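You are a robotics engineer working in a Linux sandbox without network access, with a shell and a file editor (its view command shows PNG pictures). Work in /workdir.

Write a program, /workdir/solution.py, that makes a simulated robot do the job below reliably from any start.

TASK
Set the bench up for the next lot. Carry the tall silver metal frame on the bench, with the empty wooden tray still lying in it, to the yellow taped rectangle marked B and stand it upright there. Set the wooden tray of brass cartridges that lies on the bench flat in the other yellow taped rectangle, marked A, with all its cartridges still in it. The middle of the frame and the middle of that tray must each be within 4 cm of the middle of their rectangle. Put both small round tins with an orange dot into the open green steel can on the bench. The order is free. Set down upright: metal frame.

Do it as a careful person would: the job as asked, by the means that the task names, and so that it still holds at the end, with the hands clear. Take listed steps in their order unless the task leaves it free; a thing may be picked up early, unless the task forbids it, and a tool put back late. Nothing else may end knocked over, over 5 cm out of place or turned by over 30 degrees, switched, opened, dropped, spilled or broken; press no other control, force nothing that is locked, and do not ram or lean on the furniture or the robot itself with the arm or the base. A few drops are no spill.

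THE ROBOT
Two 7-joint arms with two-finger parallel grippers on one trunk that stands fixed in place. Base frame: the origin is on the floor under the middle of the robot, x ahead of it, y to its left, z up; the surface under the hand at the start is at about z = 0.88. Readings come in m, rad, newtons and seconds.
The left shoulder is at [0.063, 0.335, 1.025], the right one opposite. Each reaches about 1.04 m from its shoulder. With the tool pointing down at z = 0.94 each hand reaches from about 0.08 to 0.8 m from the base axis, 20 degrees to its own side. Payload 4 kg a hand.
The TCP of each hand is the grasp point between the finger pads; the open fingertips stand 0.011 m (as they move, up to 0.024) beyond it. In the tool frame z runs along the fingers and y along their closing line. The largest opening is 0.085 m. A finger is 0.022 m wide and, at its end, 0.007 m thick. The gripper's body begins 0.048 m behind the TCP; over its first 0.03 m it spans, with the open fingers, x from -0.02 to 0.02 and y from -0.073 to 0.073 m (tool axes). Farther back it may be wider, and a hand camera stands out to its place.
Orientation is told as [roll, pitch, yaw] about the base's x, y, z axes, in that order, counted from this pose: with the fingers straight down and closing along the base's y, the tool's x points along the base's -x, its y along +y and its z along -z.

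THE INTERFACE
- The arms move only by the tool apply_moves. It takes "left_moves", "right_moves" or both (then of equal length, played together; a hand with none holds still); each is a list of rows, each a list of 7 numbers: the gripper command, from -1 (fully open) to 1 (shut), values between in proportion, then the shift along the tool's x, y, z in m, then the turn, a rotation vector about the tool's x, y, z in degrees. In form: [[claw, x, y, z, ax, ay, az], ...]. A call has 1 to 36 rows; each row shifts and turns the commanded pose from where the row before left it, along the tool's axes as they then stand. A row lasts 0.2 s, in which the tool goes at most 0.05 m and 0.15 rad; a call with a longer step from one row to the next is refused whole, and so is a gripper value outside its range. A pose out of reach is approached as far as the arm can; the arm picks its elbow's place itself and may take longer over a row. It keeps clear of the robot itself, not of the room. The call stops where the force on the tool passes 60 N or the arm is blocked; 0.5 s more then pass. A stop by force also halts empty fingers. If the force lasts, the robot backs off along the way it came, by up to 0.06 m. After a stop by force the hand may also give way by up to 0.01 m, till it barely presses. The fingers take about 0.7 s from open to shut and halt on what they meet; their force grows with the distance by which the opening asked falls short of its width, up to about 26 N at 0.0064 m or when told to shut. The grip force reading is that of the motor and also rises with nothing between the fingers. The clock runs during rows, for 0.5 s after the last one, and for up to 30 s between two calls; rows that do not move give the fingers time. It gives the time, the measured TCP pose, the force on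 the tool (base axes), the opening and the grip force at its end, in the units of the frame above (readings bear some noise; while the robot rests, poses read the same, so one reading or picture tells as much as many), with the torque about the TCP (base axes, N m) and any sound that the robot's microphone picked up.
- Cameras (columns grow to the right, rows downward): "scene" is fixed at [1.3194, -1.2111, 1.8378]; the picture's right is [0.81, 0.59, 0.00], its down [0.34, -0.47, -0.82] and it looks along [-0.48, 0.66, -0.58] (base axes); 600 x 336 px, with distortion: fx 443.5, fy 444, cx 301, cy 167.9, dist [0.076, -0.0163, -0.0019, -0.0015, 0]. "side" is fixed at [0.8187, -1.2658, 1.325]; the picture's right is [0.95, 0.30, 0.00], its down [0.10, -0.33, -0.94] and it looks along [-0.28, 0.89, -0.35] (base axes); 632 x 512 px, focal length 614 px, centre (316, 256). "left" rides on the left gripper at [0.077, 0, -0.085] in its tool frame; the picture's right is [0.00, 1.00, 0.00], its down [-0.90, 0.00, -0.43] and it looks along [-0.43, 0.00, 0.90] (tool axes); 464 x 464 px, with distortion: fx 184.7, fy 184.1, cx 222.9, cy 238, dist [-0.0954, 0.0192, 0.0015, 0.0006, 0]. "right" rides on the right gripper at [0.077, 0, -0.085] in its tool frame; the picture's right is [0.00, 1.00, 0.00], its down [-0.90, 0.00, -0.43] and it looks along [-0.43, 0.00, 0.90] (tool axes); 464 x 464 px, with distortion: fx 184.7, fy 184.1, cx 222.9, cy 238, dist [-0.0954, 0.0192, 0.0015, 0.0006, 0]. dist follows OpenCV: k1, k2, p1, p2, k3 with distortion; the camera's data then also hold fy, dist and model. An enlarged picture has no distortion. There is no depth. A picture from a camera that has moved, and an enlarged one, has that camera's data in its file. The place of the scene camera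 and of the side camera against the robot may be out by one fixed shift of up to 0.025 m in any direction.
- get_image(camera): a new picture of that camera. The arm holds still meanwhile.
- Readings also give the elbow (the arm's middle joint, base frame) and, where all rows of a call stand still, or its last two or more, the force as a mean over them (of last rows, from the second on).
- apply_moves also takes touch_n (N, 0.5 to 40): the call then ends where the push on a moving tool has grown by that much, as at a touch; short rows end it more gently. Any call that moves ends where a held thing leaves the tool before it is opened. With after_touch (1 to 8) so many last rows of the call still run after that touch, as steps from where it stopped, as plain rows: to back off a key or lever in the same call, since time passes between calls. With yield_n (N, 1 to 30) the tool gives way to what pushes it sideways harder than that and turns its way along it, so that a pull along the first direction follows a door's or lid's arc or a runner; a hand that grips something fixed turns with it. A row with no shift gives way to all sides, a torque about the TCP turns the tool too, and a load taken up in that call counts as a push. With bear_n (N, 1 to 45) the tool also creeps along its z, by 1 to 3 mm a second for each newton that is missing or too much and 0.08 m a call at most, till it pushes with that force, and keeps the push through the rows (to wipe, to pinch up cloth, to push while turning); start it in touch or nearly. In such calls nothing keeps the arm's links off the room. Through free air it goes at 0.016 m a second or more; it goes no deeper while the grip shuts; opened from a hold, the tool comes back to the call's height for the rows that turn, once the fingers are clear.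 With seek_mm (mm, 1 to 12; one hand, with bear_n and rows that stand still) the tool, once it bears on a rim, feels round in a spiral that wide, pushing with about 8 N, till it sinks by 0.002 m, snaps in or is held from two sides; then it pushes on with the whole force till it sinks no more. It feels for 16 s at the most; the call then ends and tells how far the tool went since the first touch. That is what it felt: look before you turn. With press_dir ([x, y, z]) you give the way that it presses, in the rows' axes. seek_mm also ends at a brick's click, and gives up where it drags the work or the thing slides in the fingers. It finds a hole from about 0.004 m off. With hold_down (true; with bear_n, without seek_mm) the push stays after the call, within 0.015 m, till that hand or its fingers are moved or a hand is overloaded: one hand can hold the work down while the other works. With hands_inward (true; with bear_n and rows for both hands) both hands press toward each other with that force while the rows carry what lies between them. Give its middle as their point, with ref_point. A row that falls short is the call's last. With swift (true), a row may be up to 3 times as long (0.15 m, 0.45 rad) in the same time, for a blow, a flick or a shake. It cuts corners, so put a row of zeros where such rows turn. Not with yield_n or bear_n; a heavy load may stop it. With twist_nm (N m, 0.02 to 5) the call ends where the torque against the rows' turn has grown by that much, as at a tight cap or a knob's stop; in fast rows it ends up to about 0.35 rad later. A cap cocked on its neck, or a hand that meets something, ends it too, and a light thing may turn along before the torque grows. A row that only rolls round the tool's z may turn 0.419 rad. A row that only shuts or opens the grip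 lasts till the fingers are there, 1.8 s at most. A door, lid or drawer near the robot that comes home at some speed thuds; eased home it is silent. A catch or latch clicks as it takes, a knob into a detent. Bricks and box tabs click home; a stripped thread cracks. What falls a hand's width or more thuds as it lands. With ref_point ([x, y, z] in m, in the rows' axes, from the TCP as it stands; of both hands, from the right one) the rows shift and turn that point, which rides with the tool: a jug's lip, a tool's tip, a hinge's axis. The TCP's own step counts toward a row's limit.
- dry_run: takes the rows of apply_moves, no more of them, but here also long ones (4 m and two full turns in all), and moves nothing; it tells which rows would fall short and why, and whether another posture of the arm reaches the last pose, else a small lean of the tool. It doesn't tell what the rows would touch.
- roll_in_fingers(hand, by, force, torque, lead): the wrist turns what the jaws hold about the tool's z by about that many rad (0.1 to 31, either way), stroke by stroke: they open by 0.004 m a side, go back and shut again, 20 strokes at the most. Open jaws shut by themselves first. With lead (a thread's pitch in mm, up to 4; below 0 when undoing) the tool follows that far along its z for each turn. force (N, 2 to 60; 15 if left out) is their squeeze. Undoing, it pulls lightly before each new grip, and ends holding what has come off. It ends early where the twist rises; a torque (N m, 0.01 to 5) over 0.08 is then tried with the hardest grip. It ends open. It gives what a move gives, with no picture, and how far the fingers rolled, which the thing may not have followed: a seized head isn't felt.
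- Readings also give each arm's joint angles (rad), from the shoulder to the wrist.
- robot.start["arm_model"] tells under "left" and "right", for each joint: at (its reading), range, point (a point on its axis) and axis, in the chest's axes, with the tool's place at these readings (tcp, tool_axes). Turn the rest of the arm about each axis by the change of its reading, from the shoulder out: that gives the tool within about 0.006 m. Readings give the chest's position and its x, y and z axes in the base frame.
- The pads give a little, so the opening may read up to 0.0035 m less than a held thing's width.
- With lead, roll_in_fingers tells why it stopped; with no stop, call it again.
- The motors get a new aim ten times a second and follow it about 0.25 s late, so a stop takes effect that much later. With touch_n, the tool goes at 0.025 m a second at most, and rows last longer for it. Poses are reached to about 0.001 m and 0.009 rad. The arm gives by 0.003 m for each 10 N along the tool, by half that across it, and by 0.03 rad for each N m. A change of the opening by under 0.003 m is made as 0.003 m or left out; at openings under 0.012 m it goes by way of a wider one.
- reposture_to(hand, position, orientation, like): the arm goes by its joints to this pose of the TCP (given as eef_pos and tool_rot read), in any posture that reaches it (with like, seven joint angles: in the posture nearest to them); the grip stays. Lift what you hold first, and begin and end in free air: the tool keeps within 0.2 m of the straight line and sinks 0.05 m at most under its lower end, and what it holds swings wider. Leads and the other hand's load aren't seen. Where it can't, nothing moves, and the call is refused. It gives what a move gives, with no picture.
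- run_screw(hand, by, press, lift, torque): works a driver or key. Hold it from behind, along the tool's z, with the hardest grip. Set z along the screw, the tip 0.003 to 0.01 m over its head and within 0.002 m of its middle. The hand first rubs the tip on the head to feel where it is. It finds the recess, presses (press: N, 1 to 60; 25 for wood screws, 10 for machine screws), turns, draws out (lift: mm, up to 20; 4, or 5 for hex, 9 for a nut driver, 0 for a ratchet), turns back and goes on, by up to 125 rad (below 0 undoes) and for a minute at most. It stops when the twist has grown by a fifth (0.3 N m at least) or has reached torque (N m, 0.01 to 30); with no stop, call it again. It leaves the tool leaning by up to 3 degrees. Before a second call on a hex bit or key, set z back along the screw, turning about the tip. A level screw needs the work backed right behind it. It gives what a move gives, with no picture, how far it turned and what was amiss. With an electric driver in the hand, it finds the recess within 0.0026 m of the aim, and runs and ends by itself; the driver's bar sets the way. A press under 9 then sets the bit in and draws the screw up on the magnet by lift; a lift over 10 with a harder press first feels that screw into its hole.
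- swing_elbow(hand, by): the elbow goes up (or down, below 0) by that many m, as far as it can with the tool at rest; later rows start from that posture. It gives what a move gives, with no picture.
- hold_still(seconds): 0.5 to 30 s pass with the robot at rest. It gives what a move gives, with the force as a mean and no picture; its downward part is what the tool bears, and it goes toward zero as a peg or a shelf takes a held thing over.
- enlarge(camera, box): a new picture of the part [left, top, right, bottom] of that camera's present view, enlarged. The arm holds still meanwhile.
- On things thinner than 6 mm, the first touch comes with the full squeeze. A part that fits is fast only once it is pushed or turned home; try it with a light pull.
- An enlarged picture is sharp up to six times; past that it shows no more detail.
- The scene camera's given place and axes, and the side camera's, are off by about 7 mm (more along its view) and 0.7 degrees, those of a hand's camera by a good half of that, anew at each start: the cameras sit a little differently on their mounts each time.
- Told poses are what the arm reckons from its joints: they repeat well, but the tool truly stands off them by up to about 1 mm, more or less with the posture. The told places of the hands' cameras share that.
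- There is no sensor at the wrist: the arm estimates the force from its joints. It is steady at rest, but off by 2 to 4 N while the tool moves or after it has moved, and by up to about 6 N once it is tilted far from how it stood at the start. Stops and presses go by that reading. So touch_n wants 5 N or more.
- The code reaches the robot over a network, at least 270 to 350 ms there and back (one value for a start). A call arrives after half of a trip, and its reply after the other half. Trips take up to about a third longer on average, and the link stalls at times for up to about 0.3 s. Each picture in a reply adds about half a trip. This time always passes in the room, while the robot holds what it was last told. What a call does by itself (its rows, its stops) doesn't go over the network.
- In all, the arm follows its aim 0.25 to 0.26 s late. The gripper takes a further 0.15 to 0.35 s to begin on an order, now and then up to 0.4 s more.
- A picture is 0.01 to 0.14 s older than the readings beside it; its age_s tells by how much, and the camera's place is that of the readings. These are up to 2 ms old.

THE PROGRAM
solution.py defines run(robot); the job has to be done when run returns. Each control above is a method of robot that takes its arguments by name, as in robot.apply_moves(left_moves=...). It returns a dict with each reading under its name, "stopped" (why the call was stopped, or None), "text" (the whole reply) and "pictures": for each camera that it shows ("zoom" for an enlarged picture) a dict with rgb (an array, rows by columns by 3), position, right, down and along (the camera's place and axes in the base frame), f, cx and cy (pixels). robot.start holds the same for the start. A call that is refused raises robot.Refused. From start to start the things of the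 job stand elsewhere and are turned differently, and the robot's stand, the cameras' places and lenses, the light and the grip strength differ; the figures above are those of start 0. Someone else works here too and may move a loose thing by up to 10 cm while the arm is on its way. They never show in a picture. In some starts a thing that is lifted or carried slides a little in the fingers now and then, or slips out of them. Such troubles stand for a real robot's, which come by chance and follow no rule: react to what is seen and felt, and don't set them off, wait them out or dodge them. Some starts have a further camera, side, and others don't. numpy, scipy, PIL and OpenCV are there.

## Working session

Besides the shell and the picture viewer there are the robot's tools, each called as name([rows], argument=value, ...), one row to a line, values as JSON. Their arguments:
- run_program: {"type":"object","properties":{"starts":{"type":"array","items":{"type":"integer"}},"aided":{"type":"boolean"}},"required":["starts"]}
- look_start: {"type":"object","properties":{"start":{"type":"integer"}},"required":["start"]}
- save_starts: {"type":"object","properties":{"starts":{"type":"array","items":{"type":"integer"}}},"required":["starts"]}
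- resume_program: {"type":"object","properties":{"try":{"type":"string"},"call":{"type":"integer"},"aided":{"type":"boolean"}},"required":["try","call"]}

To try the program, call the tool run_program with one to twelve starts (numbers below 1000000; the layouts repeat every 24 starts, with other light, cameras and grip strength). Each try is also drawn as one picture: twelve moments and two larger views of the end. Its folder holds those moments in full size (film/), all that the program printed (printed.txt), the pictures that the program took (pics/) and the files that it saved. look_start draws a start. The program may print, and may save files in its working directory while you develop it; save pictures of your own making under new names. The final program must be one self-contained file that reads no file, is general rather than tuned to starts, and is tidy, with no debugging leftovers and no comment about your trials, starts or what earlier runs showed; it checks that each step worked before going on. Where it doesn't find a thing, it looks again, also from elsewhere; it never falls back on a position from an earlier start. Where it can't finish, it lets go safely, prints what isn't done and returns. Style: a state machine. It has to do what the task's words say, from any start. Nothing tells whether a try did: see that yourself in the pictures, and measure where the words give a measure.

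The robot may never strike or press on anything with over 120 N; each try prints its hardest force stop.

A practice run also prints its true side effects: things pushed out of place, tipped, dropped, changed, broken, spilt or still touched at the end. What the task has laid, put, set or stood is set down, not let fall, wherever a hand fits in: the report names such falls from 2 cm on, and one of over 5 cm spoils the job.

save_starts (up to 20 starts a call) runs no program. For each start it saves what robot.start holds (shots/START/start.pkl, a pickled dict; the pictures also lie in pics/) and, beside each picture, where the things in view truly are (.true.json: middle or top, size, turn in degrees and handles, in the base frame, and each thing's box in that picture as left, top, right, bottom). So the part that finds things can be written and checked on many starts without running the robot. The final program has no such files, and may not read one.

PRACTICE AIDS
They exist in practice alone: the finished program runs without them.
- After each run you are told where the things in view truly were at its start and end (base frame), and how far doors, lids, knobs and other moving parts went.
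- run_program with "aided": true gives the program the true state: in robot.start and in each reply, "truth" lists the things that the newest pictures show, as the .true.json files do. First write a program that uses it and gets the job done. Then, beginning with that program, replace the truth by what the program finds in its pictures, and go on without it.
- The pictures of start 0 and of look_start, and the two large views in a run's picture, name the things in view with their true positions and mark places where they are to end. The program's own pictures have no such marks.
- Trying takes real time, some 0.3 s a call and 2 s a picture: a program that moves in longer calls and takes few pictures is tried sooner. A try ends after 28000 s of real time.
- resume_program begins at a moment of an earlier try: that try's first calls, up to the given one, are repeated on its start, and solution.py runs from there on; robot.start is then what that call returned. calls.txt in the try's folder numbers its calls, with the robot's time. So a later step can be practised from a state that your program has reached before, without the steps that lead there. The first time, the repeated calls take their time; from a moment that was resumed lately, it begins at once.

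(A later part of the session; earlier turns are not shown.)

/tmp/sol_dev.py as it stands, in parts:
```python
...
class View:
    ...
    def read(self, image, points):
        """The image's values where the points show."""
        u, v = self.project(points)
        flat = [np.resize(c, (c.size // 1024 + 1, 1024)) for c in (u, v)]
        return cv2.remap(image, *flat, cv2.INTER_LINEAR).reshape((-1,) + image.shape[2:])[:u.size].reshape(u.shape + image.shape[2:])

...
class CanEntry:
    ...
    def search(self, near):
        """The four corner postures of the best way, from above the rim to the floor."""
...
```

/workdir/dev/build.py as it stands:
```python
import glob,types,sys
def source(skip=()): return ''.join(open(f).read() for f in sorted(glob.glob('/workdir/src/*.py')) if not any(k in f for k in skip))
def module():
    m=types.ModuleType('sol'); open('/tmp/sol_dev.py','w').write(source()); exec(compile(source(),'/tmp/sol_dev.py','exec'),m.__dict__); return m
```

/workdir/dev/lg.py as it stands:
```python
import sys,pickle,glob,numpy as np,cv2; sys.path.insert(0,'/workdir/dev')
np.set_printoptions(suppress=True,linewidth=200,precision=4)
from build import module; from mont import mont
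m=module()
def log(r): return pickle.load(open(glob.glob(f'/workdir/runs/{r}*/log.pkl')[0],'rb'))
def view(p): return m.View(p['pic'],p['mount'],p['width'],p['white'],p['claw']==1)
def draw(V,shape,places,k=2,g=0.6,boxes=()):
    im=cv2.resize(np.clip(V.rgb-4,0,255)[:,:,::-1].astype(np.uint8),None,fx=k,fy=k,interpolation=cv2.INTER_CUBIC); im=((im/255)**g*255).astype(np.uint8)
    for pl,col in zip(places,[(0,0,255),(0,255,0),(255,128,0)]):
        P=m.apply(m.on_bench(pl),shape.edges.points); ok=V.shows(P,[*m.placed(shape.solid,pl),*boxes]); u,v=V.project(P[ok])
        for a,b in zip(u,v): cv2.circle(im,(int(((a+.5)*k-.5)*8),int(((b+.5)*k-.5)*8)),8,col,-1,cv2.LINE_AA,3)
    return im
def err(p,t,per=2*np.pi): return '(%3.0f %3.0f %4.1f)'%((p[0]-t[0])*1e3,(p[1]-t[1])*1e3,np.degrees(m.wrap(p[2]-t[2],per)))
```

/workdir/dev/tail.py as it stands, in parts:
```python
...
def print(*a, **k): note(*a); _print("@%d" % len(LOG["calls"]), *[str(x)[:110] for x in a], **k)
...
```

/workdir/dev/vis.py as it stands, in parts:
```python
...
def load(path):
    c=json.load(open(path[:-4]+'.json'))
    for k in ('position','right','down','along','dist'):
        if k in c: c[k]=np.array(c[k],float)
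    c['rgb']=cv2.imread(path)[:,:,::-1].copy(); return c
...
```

```bash
cd /workdir && cat > dev/ev.py <<'E'
import sys,glob,pickle,numpy as np
np.set_printoptions(suppress=True,linewidth=200,precision=3)
for d in sorted(glob.glob(f'/workdir/runs/{sys.argv[1]}*')):
    ev=open(d+'/events.txt').read().splitlines(); print('==',d.split('/')[-1])
    import re
    q={k:[float(re.search(r'q(-?[\d.]+)',e).group(1)) for e in ev if 'look '+k in e] for k in ('tin','frame','tray')}
    print('  q',{k:(min(v),max(v)) for k,v in q.items() if v},'refused',sum('refused' in e for e in ev),'rooms',[e.split('room')[1].replace('drop','') for e in ev if 'entry room' in e][1::2])
    print('  plans',[' '.join(e.split()[2:6]) for e in ev if ' plan ' in e],'surveys',[e.split()[2] for e in ev if ' survey x' in e])
    L=pickle.load(open(d+'/log.pkl','rb')); t=L['pics'][-1]['truth']
    if t['frame'] and t['empty']: print('  empty-frame',(t['empty'][0]-t['frame'][0])*[1e3,1e3,57.3])
    for e in ev:
        if 'Setback' in e or 'Not done' in e: print('  ',e[:150])
E
python3 dev/ev.py 020; python3 -c "
import cv2
im=cv2.imread('/workdir/runs/020_start24/film.png'); print(im.shape); cv2.imwrite('/workdir/v/t.png',cv2.resize(im,None,fx=0.7,fy=0.7,interpolation=cv2.INTER_AREA))"
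```

```text
== 020_start24
  q {'tin': (0.66, 0.85), 'frame': (0.36, 0.54), 'tray': (0.67, 0.74)} refused 0 rooms [' [ 9. 83.]  0.011', ' [ 9. 83.]  0.014']
  plans ['tin 0.051 left 1.0', 'tin 0.051 left 1.3', 'frame 0.064 right 8.1', 'frame 0.057 left 7.1', 'tray 0.004 right 2.4'] surveys ['x1', 'x1', 'x1', 'x1', 'x1', 'x1']
  empty-frame [0. 0. 0.]
== 020_start25
  q {'tin': (0.52, 0.85), 'frame': (0.42, 0.56), 'tray': (0.63, 0.71)} refused 0 rooms [' [ 9. 26.]  0.010', ' [ 9. 27.]  0.011']
  plans ['tin 0.051 left 1.0', 'tin 0.051 left 1.0', 'tin 0.051 left 1.2', 'tin 0.051 left 1.2', 'frame 0.057 left 4.1', 'tray 0.004 right 2.9'] surveys ['x1', 'x1', 'x1', 'x1', 'x1', 'x1', 'x1']
  empty-frame [0. 0. 0.]
   @31 Setback in bring_tin: stopped in row 6 (left hand): the held thing left the tool; the commanded pose is now the measured one
   @83 Setback in bring_tin: stopped in row 5 (left hand): the held thing left the tool; the commanded pose is now the measured one
== 020_start26
  q {'tin': (0.62, 0.84), 'frame': (0.36, 0.52), 'tray': (0.66, 0.69)} refused 0 rooms [' [ 9. 31.]  0.010', ' [ 9. 29.]  0.012']
  plans ['tin 0.051 left 1.4', 'tin 0.051 left 1.3', 'frame 0.064 right 5.9', 'frame 0.057 left 4.9', 'tray 0.004 right 3.0'] surveys ['x1', 'x1', 'x1', 'x1', 'x1', 'x1']
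  empty-frame [0. 1. 0.]
== 020_start27
  q {'tin': (0.6, 0.82), 'frame': (0.39, 0.54), 'tray': (0.72, 0.72)} refused 0 rooms [' [ 9. 27.]  0.010', ' [ 9. 29.]  0.012']
  plans ['tin 0.051 left 1.1', 'tin 0.051 left 1.1', 'frame 0.064 right 5.4', 'frame 0.057 left 4.4', 'tray 0.004 right 3.2'] surveys ['x1', 'x1', 'x1', 'x1', 'x1', 'x1']
  empty-frame [0. 0. 0.]
== 020_start28
  q {'tin': (0.59, 0.82), 'frame': (0.36, 0.55), 'tray': (0.68, 0.7)} refused 0 rooms [' [ 9. 29.]  0.010', ' [ 9. 31.]  0.013']
  plans ['tin 0.051 left 1.0', 'tin 0.051 left 1.0', 'frame 0.064 left 6.4', 'frame 0.057 right 5.3', 'tray 0.004 right 2.8'] surveys ['x1', 'x1', 'x1', 'x1', 'x1', 'x1']
  empty-frame [0. 0. 0.]
== 020_start29
  q {'tin': (0.62, 0.83), 'frame': (0.41, 0.54), 'tray': (0.68, 0.74)} refused 0 rooms [' [ 9. 31.]  0.010', ' [ 9. 33.]  0.011']
  plans ['tin 0.051 left 1.1', 'tin 0.051 left 1.2', 'frame 0.064 right 5.9', 'frame 0.057 left 4.9', 'tray 0.004 right 2.4'] surveys ['x1', 'x1', 'x1', 'x1', 'x1', 'x1']
  empty-frame [0. 0. 0.]
(1000, 1280, 3)
```

View /workdir/v/t.png

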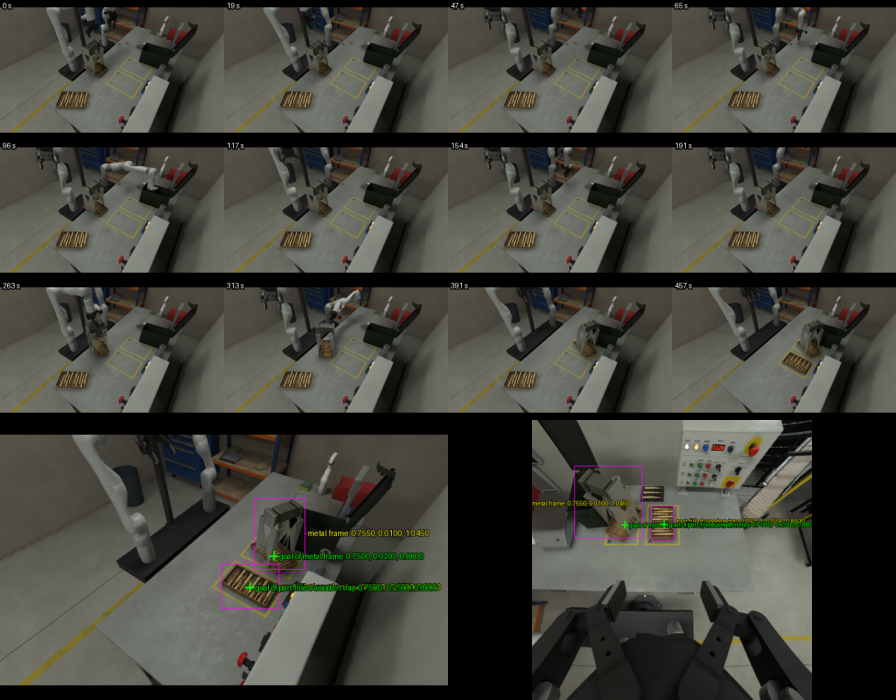

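run_program(starts=[30,31,32,33,34,35,36,37,38,39,40,41], aided=true)

```text
start 30: the program ran to its end; ended at 481 s after 191 calls; force stops 0; side effects: none; picture: runs/021_start30/film.png
truly, at the start (base frame, m): metal frame middle [0.495, 0.044, 1.045], turned -16.0 degrees; taped spot B top [0.8, 0.12, 0.88], turned -90.0 degrees; part-filled wooden tray middle [0.593, -0.445, 0.893], turned -108.0 degrees; taped spot A top [0.8, -0.15, 0.88], turned -90.0 degrees; orange-dot desiccant tin middle [0.508, 0.467, 0.887], turned 0.0 degrees; orange-dot desiccant tin middle [0.495, 0.272, 0.887], turned -47.0 degrees; empty wooden tray middle [0.495, 0.044, 0.897], turned -16.0 degrees
truly, at the end (base frame, m): metal frame middle [0.805, 0.1, 1.045], turned -58.0 degrees; taped spot B top [0.8, 0.12, 0.88], turned -90.0 degrees; part-filled wooden tray middle [0.801, -0.15, 0.893], turned -90.0 degrees; taped spot A top [0.8, -0.15, 0.88], turned -90.0 degrees; orange-dot desiccant tin middle [0.684, 0.297, 0.891], turned -65.0 degrees; lot 2208 steel can top [0.743, 0.325, 0.883], turned 95.0 degrees; orange-dot desiccant tin middle [0.75, 0.305, 0.891], turned 40.0 degrees
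truly, parts that move: bench scale tare button slides from 0 (shut) to 2 (open) mm: -0 at the start, -0 to -0 on the way, -0 at the end; left bench drawer slides from 0 (shut) to 360 (open) mm: 0 at the start, 0 to 0 on the way, 0 at the end; can lid turns from 0 (shut) to 103 (open) degrees: 103 at the start, 103 to 103 on the way, 103 at the end; can latch turns from 0 (shut) to 70 (open) degrees: -0 at the start, -0 to -0 on the way, -0 at the end; right bench drawer slides from 0 (shut) to 360 (open) mm: 0 at the start, 0 to 0 on the way, 0 at the end
@65 Setback in lower_tin: the can has been moved
@95 Setback in bring_tin: stopped in row 8 (left hand): the held thing left the tool; the commanded pose is now th
@191 The bench is set up.
real 579 cpu 83

start 31: the program ran to its end; ended at 591 s after 235 calls; force stops 0; side effects: none; picture: runs/021_start31/film.png
truly, at the start (base frame, m): metal frame middle [0.408, 0.055, 1.045], turned 10.0 degrees; taped spot B top [0.75, 0.07, 0.88], turned -90.0 degrees; part-filled wooden tray middle [0.398, -0.438, 0.893], turned -170.0 degrees; taped spot A top [0.75, -0.2, 0.88], turned -90.0 degrees; orange-dot desiccant tin middle [0.471, 0.345, 0.887], turned 64.0 degrees; orange-dot desiccant tin middle [0.446, 0.456, 0.887], turned 36.0 degrees; can lid middle [0.589, 0.308, 1.209], turned to 103.0 degrees (shut 0.0, open 103.0); can latch middle [0.597, 0.308, 1.372], turned to -0.0 degrees (shut 0.0, open 70.0); empty wooden tray middle [0.408, 0.055, 0.897], turned 10.0 degrees; brass cartridge middle [0.379, -0.332, 0.893], turned -77.0 degrees
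truly, at the end (base frame, m): metal frame middle [0.75, 0.069, 1.045], turned -58.0 degrees; taped spot B top [0.75, 0.07, 0.88], turned -90.0 degrees; part-filled wooden tray middle [0.751, -0.201, 0.893], turned 91.0 degrees; taped spot A top [0.75, -0.2, 0.88], turned -90.0 degrees; orange-dot desiccant tin middle [0.768, 0.267, 0.891], turned -43.0 degrees; orange-dot desiccant tin middle [0.715, 0.267, 0.891], turned -68.0 degrees; can latch middle [0.597, 0.308, 1.372], turned to -0.0 degrees (shut 0.0, open 70.0); can lid middle [0.589, 0.308, 1.209], turned to 103.0 degrees (shut 0.0, open 103.0)
truly, parts that move: can lid turns from 0 (shut) to 103 (open) degrees: 103 at the start, 103 to 103 on the way, 103 at the end; can latch turns from 0 (shut) to 70 (open) degrees: -0 at the start, -0 to -0 on the way, -0 at the end; bench scale tare button slides from 0 (shut) to 2 (open) mm: -0 at the start, -0 to -0 on the way, -0 at the end; left bench drawer slides from 0 (shut) to 360 (open) mm: 0 at the start, 0 to 0 on the way, 0 at the end; right bench drawer slides from 0 (shut) to 360 (open) mm: 0 at the start, 0 to 0 on the way, 0 at the end; grey belt start button slides from 0 (shut) to 4 (open) mm: -0 at the start, -0 to -0 on the way, -0 at the end; reset button slides from 0 (shut) to 4 (open) mm: -0 at the start, -0 to -0 on the way, -0 at the end
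@81 Setback in lower_tin: the can has been moved
@235 The bench is set up.
real 670 cpu 100

start 32: the program ran to its end; ended at 554 s after 222 calls; force stops 0; side effects: none; picture: runs/021_start32/film.png
truly, at the start (base frame, m): metal frame middle [0.424, -0.213, 1.045], turned 4.0 degrees; taped spot B top [0.8, 0.07, 0.88], turned -90.0 degrees; part-filled wooden tray middle [0.556, -0.474, 0.893], turned 34.0 degrees; taped spot A top [0.8, -0.2, 0.88], turned -90.0 degrees; orange-dot desiccant tin middle [0.61, 0.1, 0.887], turned 46.0 degrees; lot 2208 steel can top [0.8, 0.31, 0.883], turned 90.0 degrees; orange-dot desiccant tin middle [0.462, 0.108, 0.887], turned -155.0 degrees; empty wooden tray middle [0.424, -0.213, 0.897], turned 4.0 degrees
truly, at the end (base frame, m): metal frame middle [0.797, 0.074, 1.045], turned 64.0 degrees; taped spot B top [0.8, 0.07, 0.88], turned -90.0 degrees; part-filled wooden tray middle [0.799, -0.202, 0.893], turned 90.0 degrees; taped spot A top [0.8, -0.2, 0.88], turned -90.0 degrees; orange-dot desiccant tin middle [0.816, 0.29, 0.891], turned -9.0 degrees; lot 2208 steel can top [0.8, 0.31, 0.883], turned 90.0 degrees; orange-dot desiccant tin middle [0.75, 0.291, 0.891], turned -167.0 degrees
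truly, parts that move: can lid turns from 0 (shut) to 103 (open) degrees: 103 at the start, 103 to 103 on the way, 103 at the end; can latch turns from 0 (shut) to 70 (open) degrees: -0 at the start, -0 to -0 on the way, -0 at the end; bench scale tare button slides from 0 (shut) to 2 (open) mm: -0 at the start, -0 to -0 on the way, -0 at the end; left bench drawer slides from 0 (shut) to 360 (open) mm: 0 at the start, 0 to 0 on the way, 0 at the end; right bench drawer slides from 0 (shut) to 360 (open) mm: 0 at the start, 0 to 0 on the way, 0 at the end
@72 Setback in lower_tin: the can has been moved
@114 Setback in lower_tin: the can has been moved
@221 The bench is set up.
real 601 cpu 84

start 33: the program ran to its end; ended at 479 s after 194 calls; force stops 0; side effects: none; picture: runs/021_start33/film.png
truly, at the start (base frame, m): metal frame middle [0.403, -0.196, 1.045], turned 36.0 degrees; taped spot B top [0.75, 0.07, 0.88], turned -90.0 degrees; part-filled wooden tray middle [0.416, -0.465, 0.893], turned 133.0 degrees; taped spot A top [0.75, -0.2, 0.88], turned -90.0 degrees; orange-dot desiccant tin middle [0.401, 0.065, 0.887], turned -149.0 degrees; orange-dot desiccant tin middle [0.377, 0.362, 0.887], turned 69.0 degrees; empty wooden tray middle [0.403, -0.196, 0.897], turned 36.0 degrees; brass cartridge middle [0.495, -0.391, 0.893], turned -134.0 degrees; brass cartridge middle [0.463, -0.421, 0.893], turned -134.0 degrees
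truly, at the end (base frame, m): metal frame middle [0.748, 0.07, 1.045], turned 64.0 degrees; taped spot B top [0.75, 0.07, 0.88], turned -90.0 degrees; part-filled wooden tray middle [0.742, -0.2, 0.893], turned 90.0 degrees; taped spot A top [0.75, -0.2, 0.88], turned -90.0 degrees; orange-dot desiccant tin middle [0.693, 0.29, 0.891], turned -100.0 degrees; lot 2208 steel can top [0.75, 0.31, 0.883], turned 90.0 degrees; orange-dot desiccant tin middle [0.758, 0.288, 0.891], turned 71.0 degrees
truly, parts that move: can lid turns from 0 (shut) to 103 (open) degrees: 103 at the start, 103 to 103 on the way, 103 at the end; can latch turns from 0 (shut) to 70 (open) degrees: -0 at the start, -0 to -0 on the way, -0 at the end; bench scale tare button slides from 0 (shut) to 2 (open) mm: -0 at the start, -0 to -0 on the way, -0 at the end; right bench drawer slides from 0 (shut) to 360 (open) mm: 0 at the start, 0 to 0 on the way, 0 at the end; left bench drawer slides from 0 (shut) to 360 (open) mm: 0 at the start, 0 to 0 on the way, 0 at the end; reset button slides from 0 (shut) to 4 (open) mm: -0 at the start, -0 to -0 on the way, -0 at the end
@194 The bench is set up.
real 630 cpu 95

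start 34: the program ran to its end; ended at 543 s after 203 calls; force stops 0; side effects: none; picture: runs/021_start34/film.png
truly, at the start (base frame, m): metal frame middle [0.494, -0.187, 1.045], turned -72.0 degrees; taped spot B top [0.8, 0.07, 0.88], turned -90.0 degrees; part-filled wooden tray middle [0.559, -0.465, 0.893], turned 74.0 degrees; taped spot A top [0.8, -0.2, 0.88], turned -90.0 degrees; orange-dot desiccant tin middle [0.494, 0.134, 0.887], turned 151.0 degrees; lot 2208 steel can top [0.822, 0.267, 0.883], turned -88.0 degrees; orange-dot desiccant tin middle [0.428, 0.491, 0.887], turned -164.0 degrees; can lid middle [0.632, 0.261, 1.209], turned to 103.0 degrees (shut 0.0, open 103.0); can latch middle [0.64, 0.261, 1.372], turned to -0.0 degrees (shut 0.0, open 70.0); empty wooden tray middle [0.494, -0.187, 0.897], turned -72.0 degrees
truly, at the end (base frame, m): metal frame middle [0.801, 0.056, 1.045], turned -64.0 degrees; taped spot B top [0.8, 0.07, 0.88], turned -90.0 degrees; part-filled wooden tray middle [0.798, -0.2, 0.893], turned 90.0 degrees; taped spot A top [0.8, -0.2, 0.88], turned -90.0 degrees; orange-dot desiccant tin middle [0.758, 0.227, 0.891], turned 117.0 degrees; lot 2208 steel can top [0.822, 0.267, 0.883], turned -88.0 degrees; orange-dot desiccant tin middle [0.759, 0.23, 0.905], turned 118.0 degrees; can latch middle [0.64, 0.261, 1.372], turned to -0.0 degrees (shut 0.0, open 70.0); can lid middle [0.632, 0.261, 1.209], turned to 103.0 degrees (shut 0.0, open 103.0)
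truly, parts that move: can lid turns from 0 (shut) to 103 (open) degrees: 103 at the start, 103 to 103 on the way, 103 at the end; can latch turns from 0 (shut) to 70 (open) degrees: -0 at the start, -0 to -0 on the way, -0 at the end; bench scale tare button slides from 0 (shut) to 2 (open) mm: -0 at the start, -0 to -0 on the way, -0 at the end; left bench drawer slides from 0 (shut) to 360 (open) mm: 0 at the start, 0 to 0 on the way, 0 at the end; right bench drawer slides from 0 (shut) to 360 (open) mm: 0 at the start, 0 to 0 on the way, 0 at the end
@109 Setback in carry_frame: the hand does not bear the frame's weight
@203 The bench is set up.
real 693 cpu 124

start 35: the program ran to its end; ended at 493 s after 216 calls; force stops 0; side effects: none; picture: runs/021_start35/film.png
truly, at the start (base frame, m): metal frame middle [0.533, 0.038, 1.045], turned -28.0 degrees; taped spot B top [0.8, 0.12, 0.88], turned -90.0 degrees; part-filled wooden tray middle [0.704, -0.395, 0.893], turned 87.0 degrees; taped spot A top [0.8, -0.15, 0.88], turned -90.0 degrees; orange-dot desiccant tin middle [0.534, 0.415, 0.887], turned -152.0 degrees; lot 2208 steel can top [0.837, 0.328, 0.883], turned 86.0 degrees; orange-dot desiccant tin middle [0.481, 0.178, 0.887], turned 3.0 degrees; empty wooden tray middle [0.533, 0.038, 0.897], turned -28.0 degrees
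truly, at the end (base frame, m): metal frame middle [0.799, 0.104, 1.045], turned -58.0 degrees; taped spot B top [0.8, 0.12, 0.88], turned -90.0 degrees; part-filled wooden tray middle [0.802, -0.15, 0.893], turned 90.0 degrees; taped spot A top [0.8, -0.15, 0.88], turned -90.0 degrees; orange-dot desiccant tin middle [0.796, 0.31, 0.891], turned 133.0 degrees; lot 2208 steel can top [0.837, 0.328, 0.883], turned 86.0 degrees; orange-dot desiccant tin middle [0.854, 0.308, 0.891], turned -10.0 degrees
truly, parts that move: bench scale tare button slides from 0 (shut) to 2 (open) mm: -0 at the start, -0 to -0 on the way, -0 at the end; left bench drawer slides from 0 (shut) to 360 (open) mm: 0 at the start, 0 to 0 on the way, 0 at the end; can lid turns from 0 (shut) to 103 (open) degrees: 103 at the start, 103 to 103 on the way, 103 at the end; can latch turns from 0 (shut) to 70 (open) degrees: -0 at the start, -0 to -0 on the way, -0 at the end; right bench drawer slides from 0 (shut) to 360 (open) mm: 0 at the start, 0 to 0 on the way, 0 at the end
@33 Setback in grasp: the tin is not where it was seen before
@216 The bench is set up.
real 571 cpu 88

start 36: the program ran to its end; ended at 379 s after 147 calls; force stops 0; side effects: none; picture: runs/021_start36/film.png
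truly, at the start (base frame, m): metal frame middle [0.537, -0.095, 1.045], turned -54.0 degrees; taped spot B top [0.85, 0.07, 0.88], turned -90.0 degrees; part-filled wooden tray middle [0.664, -0.56, 0.893], turned 117.0 degrees; taped spot A top [0.85, -0.2, 0.88], turned -90.0 degrees; orange-dot desiccant tin middle [0.622, 0.419, 0.887], turned 116.0 degrees; orange-dot desiccant tin middle [0.445, 0.448, 0.887], turned 133.0 degrees; empty wooden tray middle [0.537, -0.095, 0.897], turned -54.0 degrees
truly, at the end (base frame, m): metal frame middle [0.846, 0.064, 1.045], turned -69.0 degrees; taped spot B top [0.85, 0.07, 0.88], turned -90.0 degrees; part-filled wooden tray middle [0.844, -0.197, 0.893], turned 90.0 degrees; taped spot A top [0.85, -0.2, 0.88], turned -90.0 degrees; orange-dot desiccant tin middle [0.859, 0.291, 0.891], turned 141.0 degrees; lot 2208 steel can top [0.85, 0.31, 0.883], turned 90.0 degrees; orange-dot desiccant tin middle [0.801, 0.291, 0.891], turned 65.0 degrees
truly, parts that move: can lid turns from 0 (shut) to 103 (open) degrees: 103 at the start, 103 to 103 on the way, 103 at the end; can latch turns from 0 (shut) to 70 (open) degrees: -0 at the start, -0 to -0 on the way, -0 at the end; bench scale tare button slides from 0 (shut) to 2 (open) mm: -0 at the start, -0 to -0 on the way, -0 at the end; left bench drawer slides from 0 (shut) to 360 (open) mm: 0 at the start, 0 to 0 on the way, 0 at the end
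@110 Setback in carry_frame: stopped in row 4 (right hand): the force on the tool changed by as much as was asked; 
@147 The bench is set up.
real 461 cpu 62

start 37: the program ran to its end; ended at 441 s after 172 calls; force stops 0; side effects: none; picture: runs/021_start37/film.png
truly, at the start (base frame, m): metal frame middle [0.425, 0.117, 1.045], turned -133.0 degrees; taped spot B top [0.8, 0.12, 0.88], turned -90.0 degrees; part-filled wooden tray middle [0.59, -0.437, 0.893], turned 180.0 degrees; taped spot A top [0.8, -0.15, 0.88], turned -90.0 degrees; orange-dot desiccant tin middle [0.4, 0.416, 0.887], turned 106.0 degrees; orange-dot desiccant tin middle [0.486, 0.594, 0.887], turned -4.0 degrees; empty wooden tray middle [0.425, 0.117, 0.897], turned -133.0 degrees
truly, at the end (base frame, m): metal frame middle [0.804, 0.127, 1.045], turned -110.0 degrees; taped spot B top [0.8, 0.12, 0.88], turned -90.0 degrees; part-filled wooden tray middle [0.803, -0.145, 0.893], turned 90.0 degrees; taped spot A top [0.8, -0.15, 0.88], turned -90.0 degrees; orange-dot desiccant tin middle [0.805, 0.321, 0.891], turned -75.0 degrees; lot 2208 steel can top [0.786, 0.342, 0.883], turned 85.0 degrees; orange-dot desiccant tin middle [0.735, 0.329, 0.891], turned -90.0 degrees
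truly, parts that move: can latch turns from 0 (shut) to 70 (open) degrees: -0 at the start, -0 to -0 on the way, -0 at the end; bench scale tare button slides from 0 (shut) to 2 (open) mm: -0 at the start, -0 to -0 on the way, -0 at the end; can lid turns from 0 (shut) to 103 (open) degrees: 103 at the start, 103 to 103 on the way, 103 at the end; left bench drawer slides from 0 (shut) to 360 (open) mm: 0 at the start, 0 to 0 on the way, 0 at the end
@172 The bench is set up.
real 544 cpu 79

start 38: the program ran to its end; ended at 369 s after 143 calls; force stops 0; side effects: none; picture: runs/021_start38/film.png
truly, at the start (base frame, m): metal frame middle [0.448, -0.08, 1.045], turned 164.0 degrees; taped spot B top [0.8, 0.12, 0.88], turned -90.0 degrees; part-filled wooden tray middle [0.666, -0.47, 0.893], turned 59.0 degrees; taped spot A top [0.8, -0.15, 0.88], turned -90.0 degrees; orange-dot desiccant tin middle [0.434, 0.213, 0.887], turned 178.0 degrees; lot 2208 steel can top [0.8, 0.36, 0.883], turned 90.0 degrees; orange-dot desiccant tin middle [0.433, 0.493, 0.887], turned -113.0 degrees; empty wooden tray middle [0.448, -0.08, 0.897], turned 164.0 degrees
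truly, at the end (base frame, m): metal frame middle [0.797, 0.116, 1.045], turned 114.0 degrees; taped spot B top [0.8, 0.12, 0.88], turned -90.0 degrees; part-filled wooden tray middle [0.802, -0.151, 0.893], turned 90.0 degrees; taped spot A top [0.8, -0.15, 0.88], turned -90.0 degrees; orange-dot desiccant tin middle [0.744, 0.34, 0.891], turned 155.0 degrees; lot 2208 steel can top [0.8, 0.36, 0.883], turned 90.0 degrees; orange-dot desiccant tin middle [0.8, 0.336, 0.891], turned -176.0 degrees
truly, parts that move: can lid turns from 0 (shut) to 103 (open) degrees: 103 at the start, 103 to 103 on the way, 103 at the end; bench scale tare button slides from 0 (shut) to 2 (open) mm: -0 at the start, -0 to -0 on the way, -0 at the end; left bench drawer slides from 0 (shut) to 360 (open) mm: 0 at the start, 0 to 0 on the way, 0 at the end; can latch turns from 0 (shut) to 70 (open) degrees: -0 at the start, -0 to -0 on the way, -0 at the end; counter zero button slides from 0 (shut) to 4 (open) mm: -0 at the start, -0 to -0 on the way, -0 at the end; reset button slides from 0 (shut) to 4 (open) mm: -0 at the start, -0 to -0 on the way, -0 at the end; emergency stop slides from 0 (shut) to 8 (open) mm: 0 at the start, 0 to 0 on the way, 0 at the end; tray belt direction switch turns from -45 (shut) to 45 (open) degrees: -45 at the start, -45 to -45 on the way, -45 at the end
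@143 The bench is set up.
real 445 cpu 60

start 39: the program ran to its end; ended at 546 s after 251 calls; force stops 0; side effects: none; picture: runs/021_start39/film.png
truly, at the start (base frame, m): metal frame middle [0.402, -0.192, 1.045], turned -37.0 degrees; taped spot B top [0.75, 0.02, 0.88], turned -90.0 degrees; part-filled wooden tray middle [0.465, -0.504, 0.893], turned -121.0 degrees; taped spot A top [0.75, -0.25, 0.88], turned -90.0 degrees; orange-dot desiccant tin middle [0.337, 0.012, 0.887], turned -34.0 degrees; lot 2208 steel can top [0.75, 0.26, 0.883], turned 90.0 degrees; orange-dot desiccant tin middle [0.478, 0.136, 0.887], turned -87.0 degrees; empty wooden tray middle [0.402, -0.192, 0.897], turned -37.0 degrees; brass cartridge middle [0.391, -0.459, 0.893], turned -29.0 degrees; brass cartridge middle [0.373, -0.448, 0.893], turned -29.0 degrees
truly, at the end (base frame, m): metal frame middle [0.754, 0.019, 1.045], turned -57.0 degrees; taped spot B top [0.75, 0.02, 0.88], turned -90.0 degrees; part-filled wooden tray middle [0.751, -0.251, 0.893], turned -91.0 degrees; taped spot A top [0.75, -0.25, 0.88], turned -90.0 degrees; orange-dot desiccant tin middle [0.754, 0.241, 0.891], turned 124.0 degrees; lot 2208 steel can top [0.75, 0.26, 0.883], turned 90.0 degrees; orange-dot desiccant tin middle [0.692, 0.236, 0.891], turned -25.0 degrees
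truly, parts that move: can lid turns from 0 (shut) to 103 (open) degrees: 103 at the start, 103 to 103 on the way, 103 at the end; can latch turns from 0 (shut) to 70 (open) degrees: -0 at the start, -0 to -0 on the way, -0 at the end; bench scale tare button slides from 0 (shut) to 2 (open) mm: -0 at the start, -0 to -0 on the way, -0 at the end; left bench drawer slides from 0 (shut) to 360 (open) mm: 0 at the start, 0 to 0 on the way, 0 at the end; reset button slides from 0 (shut) to 4 (open) mm: -0 at the start, -0 to -0 on the way, -0 at the end; tray belt start button slides from 0 (shut) to 4 (open) mm: -0 at the start, -0 to -0 on the way, -0 at the end; blue belt start button slides from 0 (shut) to 4 (open) mm: -0 at the start, -0 to -0 on the way, -0 at the end
@50 Setback in grasp: the tin is not where it was seen before
@86 Setback in bring_tin: stopped in row 8 (left hand): the held thing left the tool; the commanded pose is now th
@251 The bench is set up.
real 613 cpu 94

start 40: the program ran to its end; ended at 576 s after 234 calls; force stops 0; side effects: none; picture: runs/021_start40/film.png
truly, at the start (base frame, m): metal frame middle [0.455, -0.157, 1.045], turned 84.0 degrees; taped spot B top [0.8, 0.07, 0.88], turned -90.0 degrees; part-filled wooden tray middle [0.467, -0.571, 0.893], turned 158.0 degrees; taped spot A top [0.8, -0.2, 0.88], turned -90.0 degrees; orange-dot desiccant tin middle [0.48, 0.164, 0.887], turned -131.0 degrees; lot 2208 steel can top [0.737, 0.279, 0.883], turned -83.0 degrees; orange-dot desiccant tin middle [0.547, 0.484, 0.887], turned -110.0 degrees; can lid middle [0.548, 0.255, 1.209], turned to 103.0 degrees (shut 0.0, open 103.0); can latch middle [0.556, 0.256, 1.372], turned to -0.0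 degrees (shut 0.0, open 70.0); empty wooden tray middle [0.455, -0.157, 0.897], turned 84.0 degrees
truly, at the end (base frame, m): metal frame middle [0.798, 0.069, 1.045], turned 117.0 degrees; taped spot B top [0.8, 0.07, 0.88], turned -90.0 degrees; part-filled wooden tray middle [0.799, -0.191, 0.893], turned 91.0 degrees; taped spot A top [0.8, -0.2, 0.88], turned -90.0 degrees; orange-dot desiccant tin middle [0.775, 0.264, 0.891], turned -140.0 degrees; lot 2208 steel can top [0.737, 0.279, 0.883], turned -83.0 degrees; orange-dot desiccant tin middle [0.713, 0.255, 0.891], turned -169.0 degrees; can latch middle [0.556, 0.256, 1.372], turned to -0.0 degrees (shut 0.0, open 70.0); can lid middle [0.548, 0.255, 1.209], turned to 103.0 degrees (shut 0.0, open 103.0)
truly, parts that move: can lid turns from 0 (shut) to 103 (open) degrees: 103 at the start, 103 to 103 on the way, 103 at the end; can latch turns from 0 (shut) to 70 (open) degrees: -0 at the start, -0 to -0 on the way, -0 at the end; bench scale tare button slides from 0 (shut) to 2 (open) mm: -0 at the start, -0 to -0 on the way, -0 at the end; left bench drawer slides from 0 (shut) to 360 (open) mm: 0 at the start, 0 to 0 on the way, 0 at the end
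@41 Setback in bring_tin: stopped in row 8 (left hand): the held thing left the tool; the commanded pose is now th
@141 Setback in carry_frame: the hand does not bear the frame's weight
@234 The bench is set up.
real 736 cpu 113

start 41: the program ran to its end; ended at 505 s after 199 calls; force stops 0; side effects: none; picture: runs/021_start41/film.png
truly, at the start (base frame, m): metal frame middle [0.441, -0.105, 1.045], turned 1.0 degrees; taped spot B top [0.75, 0.07, 0.88], turned -90.0 degrees; part-filled wooden tray middle [0.419, -0.582, 0.893], turned -91.0 degrees; taped spot A top [0.75, -0.2, 0.88], turned -90.0 degrees; orange-dot desiccant tin middle [0.475, 0.09, 0.887], turned 129.0 degrees; lot 2208 steel can top [0.808, 0.264, 0.883], turned 88.0 degrees; orange-dot desiccant tin middle [0.472, 0.408, 0.887], turned -1.0 degrees; empty wooden tray middle [0.441, -0.105, 0.897], turned 1.0 degrees
truly, at the end (base frame, m): metal frame middle [0.749, 0.057, 1.045], turned 64.0 degrees; taped spot B top [0.75, 0.07, 0.88], turned -90.0 degrees; part-filled wooden tray middle [0.749, -0.2, 0.893], turned -91.0 degrees; taped spot A top [0.75, -0.2, 0.88], turned -90.0 degrees; orange-dot desiccant tin middle [0.812, 0.28, 0.891], turned -175.0 degrees; lot 2208 steel can top [0.808, 0.264, 0.883], turned 88.0 degrees; orange-dot desiccant tin middle [0.746, 0.244, 0.891], turned -48.0 degrees
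truly, parts that move: bench scale tare button slides from 0 (shut) to 2 (open) mm: -0 at the start, -0 to -0 on the way, -0 at the end; can latch turns from 0 (shut) to 70 (open) degrees: -0 at the start, -0 to -0 on the way, -0 at the end; can lid turns from 0 (shut) to 103 (open) degrees: 103 at the start, 103 to 103 on the way, 103 at the end; left bench drawer slides from 0 (shut) to 360 (open) mm: 0 at the start, 0 to 0 on the way, 0 at the end
@40 Setback in grasp: the tin is not where it was seen before
@199 The bench is set up.
real 659 cpu 103
```

```bash
cd /workdir; python3 dev/ev.py 021 | cut -c1-260; for s in 30 31 32; do echo == $s; grep -v -- '->' runs/021_start$s/events.txt | grep -i "can" | cut -c1-130 | head -14; done
```

```text
== 021_start30
  q {'tin': (0.61, 0.85), 'frame': (0.37, 0.47), 'tray': (0.66, 0.69)} refused 0 rooms [' [ 9. 68.]  0.010', ' [ 9. 62.]  0.011']
  plans ['tin 0.051 left 1.0', 'tin 0.051 left 1.1', 'tin 0.051 left 1.2', 'tin 0.051 left 1.3', 'frame 0.057 right 5.3', 'tray 0.004 right 3.3'] surveys ['x1', 'x1', 'x1', 'x1', 'x1', 'x1', 'x1']
  empty-frame [1. 0. 0.]
   @65 Setback in lower_tin: the can has been moved
   @95 Setback in bring_tin: stopped in row 8 (left hand): the held thing left the tool; the commanded pose is now the measured one
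== 021_start31
  q {'tin': (0.66, 0.85), 'frame': (0.33, 0.53), 'tray': (0.76, 0.77)} refused 0 rooms [' [4. 6.]  0.017', ' [4. 6.]  0.017']
  plans ['tin 0.051 left 1.1', 'tin 0.051 left 1.3', 'tin 0.051 left 1.3', 'frame 0.064 left 6.5', 'frame 0.057 right 5.5', 'tray 0.004 right 3.3'] surveys ['x1', 'x1', 'x1', 'x1', 'x2', 'x1', 'x1']
  empty-frame [0. 0. 0.]
   @81 Setback in lower_tin: the can has been moved
== 021_start32
  q {'tin': (0.58, 0.8), 'frame': (0.43, 0.48), 'tray': (0.67, 0.7)} refused 1 rooms [' [ 9. 29.]  0.010', ' [10. 25.]  0.012', ' [ 9. 33.]  0.013']
  plans ['tin 0.051 left 1.0', 'tin 0.051 left 1.0', 'tin 0.051 left 1.1', 'tin 0.051 left 1.1', 'frame 0.057 left 4.2', 'tray 0.004 right 2.6'] surveys ['x1', 'x1', 'x1', 'x1', 'x1', 'x1', 'x1']
  empty-frame [0. 0. 0.]
   @72 Setback in lower_tin: the can has been moved
   @114 Setback in lower_tin: the can has been moved
== 021_start33
  q {'tin': (0.57, 0.84), 'frame': (0.34, 0.48), 'tray': (0.72, 0.76)} refused 0 rooms [' [ 9. 28.]  0.010', ' [ 9. 31.]  0.012']
  plans ['tin 0.051 left 1.1', 'tin 0.051 left 1.1', 'frame 0.064 right 5.6', 'frame 0.057 left 4.6', 'tray 0.004 right 2.5'] surveys ['x2', 'x2', 'x2', 'x1', 'x1', 'x1']
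  empty-frame [0. 0. 0.]
== 021_start34
  q {'tin': (0.59, 0.81), 'frame': (0.38, 0.51), 'tray': (0.68, 0.76)} refused 0 rooms [' [3. 4.]  0.019', ' [3. 4.]  0.024']
  plans ['tin 0.051 left 1.0', 'tin 0.051 left 1.0', 'frame 0.064 right 7.1', 'frame 0.064 right 7.1', 'frame 0.057 right 5.9', 'tray 0.004 right 2.1'] surveys ['x1', 'x1', 'x1', 'x1', 'x1', 'x1', 'x1']
  empty-frame [1. 1. 0.]
   @109 Setback in carry_frame: the hand does not bear the frame's weight
== 021_start35
  q {'tin': (0.0, 0.81), 'frame': (0.39, 0.51), 'tray': (0.73, 0.76)} refused 0 rooms [' [ 9. 58.]  0.011', ' [ 9. 60.]  0.009']
  plans ['tin 0.051 left 1.0', 'tin 0.051 left 1.1', 'tin 0.051 left 5.8', 'frame 0.057 right 5.9', 'tray 0.004 right 1.9'] surveys ['x1', 'x1', 'x1', 'x4', 'x1', 'x1', 'x1']
  empty-frame [0. 0. 0.]
   @33 Setback in grasp: the tin is not where it was seen before
== 021_start36
  q {'tin': (0.56, 0.77), 'frame': (0.51, 0.55), 'tray': (0.72, 0.76)} refused 0 rooms [' [ 9. 34.]  0.011', ' [ 9. 31.]  0.014']
  plans ['tin 0.051 left 1.0', 'tin 0.051 left 1.6', 'frame 0.057 right 5.4', 'tray 0.004 right 2.8'] surveys ['x1', 'x1', 'x1', 'x1', 'x1']
  empty-frame [1. 0. 0.]
   @110 Setback in carry_frame: stopped in row 4 (right hand): the force on the tool changed by as much as was asked; the commanded pose now lies on the 
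== 021_start37
  q {'tin': (0.58, 0.84), 'frame': (0.38, 0.55), 'tray': (0.69, 0.76)} refused 0 rooms [' [ 9. 49.]  0.011', ' [ 9. 46.]  0.014']
  plans ['tin 0.051 left 1.0', 'tin 0.051 left 1.1', 'frame 0.064 right 5.3', 'frame 0.057 left 4.3', 'tray 0.004 right 3.3'] surveys ['x1', 'x1', 'x1', 'x1', 'x1', 'x1']
  empty-frame [0. 0. 0.]
== 021_start38
  q {'tin': (0.59, 0.84), 'frame': (0.39, 0.46), 'tray': (0.7, 0.74)} refused 0 rooms [' [ 9. 29.]  0.010', ' [ 9. 31.]  0.011']
  plans ['tin 0.051 left 1.0', 'tin 0.051 left 1.0', 'frame 0.057 right 6.5', 'tray 0.004 right 2.3'] surveys ['x1', 'x1', 'x1', 'x1', 'x1']
  empty-frame [0. 0. 0.]
== 021_start39
  q {'tin': (0.0, 0.84), 'frame': (0.49, 0.51), 'tray': (0.65, 0.69)} refused 0 rooms [' [ 9. 28.]  0.010', ' [ 9. 31.]  0.012']
  plans ['tin 0.051 left 1.1', 'tin 0.051 left 1.0', 'tin 0.051 left 1.1', 'tin 0.051 left 1.2', 'frame 0.057 right 5.3', 'tray 0.004 right 2.9'] surveys ['x2', 'x2', 'x2', 'x2', 'x2', 'x1', 'x1']
  empty-frame [0. 0. 0.]
   @50 Setback in grasp: the tin is not where it was seen before
   @86 Setback in bring_tin: stopped in row 8 (left hand): the held thing left the tool; the commanded pose is now the measured one
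== 021_start40
  q {'tin': (0.62, 0.81), 'frame': (0.28, 0.5), 'tray': (0.69, 0.74)} refused 0 rooms [' [10. 24.]  0.010', ' [10. 24.]  0.007']
  plans ['tin 0.051 left 1.1', 'tin 0.051 left 1.1', 'tin 0.051 left 2.8', 'frame 0.064 left 6.5', 'frame 0.064 left 6.9', 'frame 0.057 right 5.8', 'tray 0.004 right 2.9'] surveys ['x1', 'x1', 'x2', 'x1', 'x1', 'x1', 'x1', 'x1']
  empty-frame [2. 1. 0.]
   @41 Setback in bring_tin: stopped in row 8 (left hand): the held thing left the tool; the commanded pose is now the measured one
   @141 Setback in carry_frame: the hand does not bear the frame's weight
== 021_start41
  q {'tin': (0.0, 0.84), 'frame': (0.33, 0.46), 'tray': (0.63, 0.7)} refused 0 rooms [' [ 9. 72.]  0.010', ' [ 9. 74.]  0.011']
  plans ['tin 0.051 left 1.0', 'tin 0.051 left 1.0', 'tin 0.051 left 1.1', 'frame 0.064 right 6.5', 'frame 0.057 left 5.4', 'tray 0.004 right 2.5'] surveys ['x2', 'x1', 'x1', 'x1', 'x1', 'x1', 'x1']
  empty-frame [0. 0. 0.]
   @40 Setback in grasp: the tin is not where it was seen before
== 30
@16 survey x1 frame(-0 1 -0.2) tray(-4 0 -0.4) can(6 1 -0.3) tin(-0 0) tin(-0 0) in 0
@21   fit can(4 1 -0.0) q0.82 views 1
@34   fit can(0 -0 0.3) q0.68 views 1
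@49 survey x1 frame(0 0 -0.3) tray(-2 -0 -0.5) can(4 1 -0.1) tin(-0 0) in 1
@65   fit can(15 -0 -0.1) q0.32 views 1
@65 Setback in lower_tin: the can has been moved
@80 survey x1 frame(0 1 -0.3) tray(-3 1 -0.4) can(6 2 -0.5) tin(0 0) in 1
@85   fit can(4 0 -0.1) q0.81 views 1
@106 survey x1 frame(-0 1 -0.4) tray(-3 1 -0.4) can(4 0 -0.1) tin(0 0) in 1
@122   fit can(8 0 0.1) q0.60 views 1
@137 survey x1 frame(0 1 -0.3) tray(-3 -0 -0.4) can(4 0 -0.1) in 2
@167 survey x1 frame(1 1 -0.1) tray(-3 0 -0.4) can(4 0 -0.1) in 2
@191 survey x1 frame(2 0 -0.8) tray(-2 -1 -0.8) can(4 0 -0.1) in 2
== 31
@17 survey x1 frame(0 4 -1.8) tray(1 5 -0.2) can(1 -0 -0.0) tin(4 2) tin(5 3) in 0
@27   fit can(1 4 1.7) q0.58 views 2
@44   fit can(3 0 0.2) q0.56 views 1
@62 survey x1 frame(-0 5 -1.8) tray(1 5 -0.2) can(1 4 1.7) tin(4 3) in 1
@81   fit can(16 1 -0.4) q0.33 views 1
@81 Setback in lower_tin: the can has been moved
@100 survey x1 frame(-0 4 -1.9) tray(1 5 -0.2) can(1 0 0.1) tin(1 1) in 1
@110   fit can(1 3 1.2) q0.57 views 2
@127   fit can(3 1 0.1) q0.55 views 1
@144 survey x1 frame(-0 4 -1.3) tray(1 5 -0.0) can(1 3 1.2) in 2
@179 survey x2 frame(0 2 0.0) tray(-2 -3 0.7) can(0 4 1.8) in 2
@210 survey x1 frame(-1 1 -0.2) tray(0 9 -0.0) can(3 0 -0.2) in 2
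@235 survey x1 frame(-1 1 -0.1) tray(-1 -1 -0.1) can(3 1 -0.0) in 2
== 32
@17 survey x1 frame(-0 0 0.1) tray(1 -4 0.6) can(-1 -1 -0.2) tin(-0 1) tin(-1 1) in 0
@25   fit can(3 1 -0.4) q0.65 views 2
@39   fit can(-2 -0 0.3) q0.68 views 1
@54 survey x1 frame(-0 -0 0.1) tray(1 -4 0.6) can(3 1 -0.4) tin(-0 1) in 1
@72   fit can(3 -1 0.0) q0.34 views 1
@72 Setback in lower_tin: the can has been moved
@91 survey x1 frame(-0 0 0.1) tray(1 -4 0.6) can(2 -1 -0.1) tin(-1 -1) in 1
@99   fit can(3 1 -0.3) q0.65 views 2
@114   fit can(3 -1 -0.3) q0.34 views 1
@114 Setback in lower_tin: the can has been moved
@130 survey x1 frame(0 -0 0.3) tray(1 -4 0.6) can(0 -1 -0.2) tin(-1 -1) in 1
@138   fit can(3 1 -0.4) q0.65 views 2
@152   fit can(7 -1 0.2) q0.63 views 1
@167 survey x1 frame(-0 0 -0.2) tray(1 -4 0.6) can(3 1 -0.4) in 2
```

```bash
cd /workdir && cat > dev/v4.py <<'E'
from lg import *
ims=[]
for r,ns in (('021_start30',(65,122)),('021_start31',(81,127)),('021_start32',(72,152))):
    L=log(r); col=[]
    for n in ns:
        p=[p for p in L['pics'] if p['n']==n][0]; V=view(p); col.append(draw(V,m.CAN_SHAPE,[p['truth']['can'][0]],k=1,g=0.5)[:340])
        print(r,n,p['truth']['can'],p['scene']['can'],np.round(L['calls'][n-2][3]['left_joint angles'],2))
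    ims.append(np.vstack(col))
cv2.imwrite('/workdir/v/t.png',np.hstack(ims))
E
python3 dev/v4.py
```

```text
021_start30 65 [array([0.7426, 0.3245, 0.0898])] [0.747  0.3252 0.0872] [-0.07  0.85  0.14  0.38 -0.42  1.6   2.4 ]
021_start30 122 [array([0.7426, 0.3245, 0.0898])] [0.7464 0.3248 0.0872] [-0.49  0.8  -1.16  0.93  0.75  1.16  0.33]
021_start31 81 [array([0.779 , 0.3065, 3.1316])] [0.7798 0.3102 3.162 ] [-0.48  1.12 -1.72  0.66  1.03  1.34  1.95]
021_start31 127 [array([0.779 , 0.3065, 3.1316])] [0.7802 0.3092 3.1533] [-0.52  1.1  -1.75  0.7   1.01  1.46  0.51]
021_start32 72 [array([ 0.8 ,  0.31, -0.  ])] [ 0.803   0.3114 -0.0073] [-0.04  0.92  0.22  0.21 -0.48  1.66  2.5 ]
021_start32 152 [array([ 0.8 ,  0.31, -0.  ])] [ 0.803   0.3114 -0.0073] [-0.4   0.88 -1.1   0.81  0.78  1.05  0.48]
```

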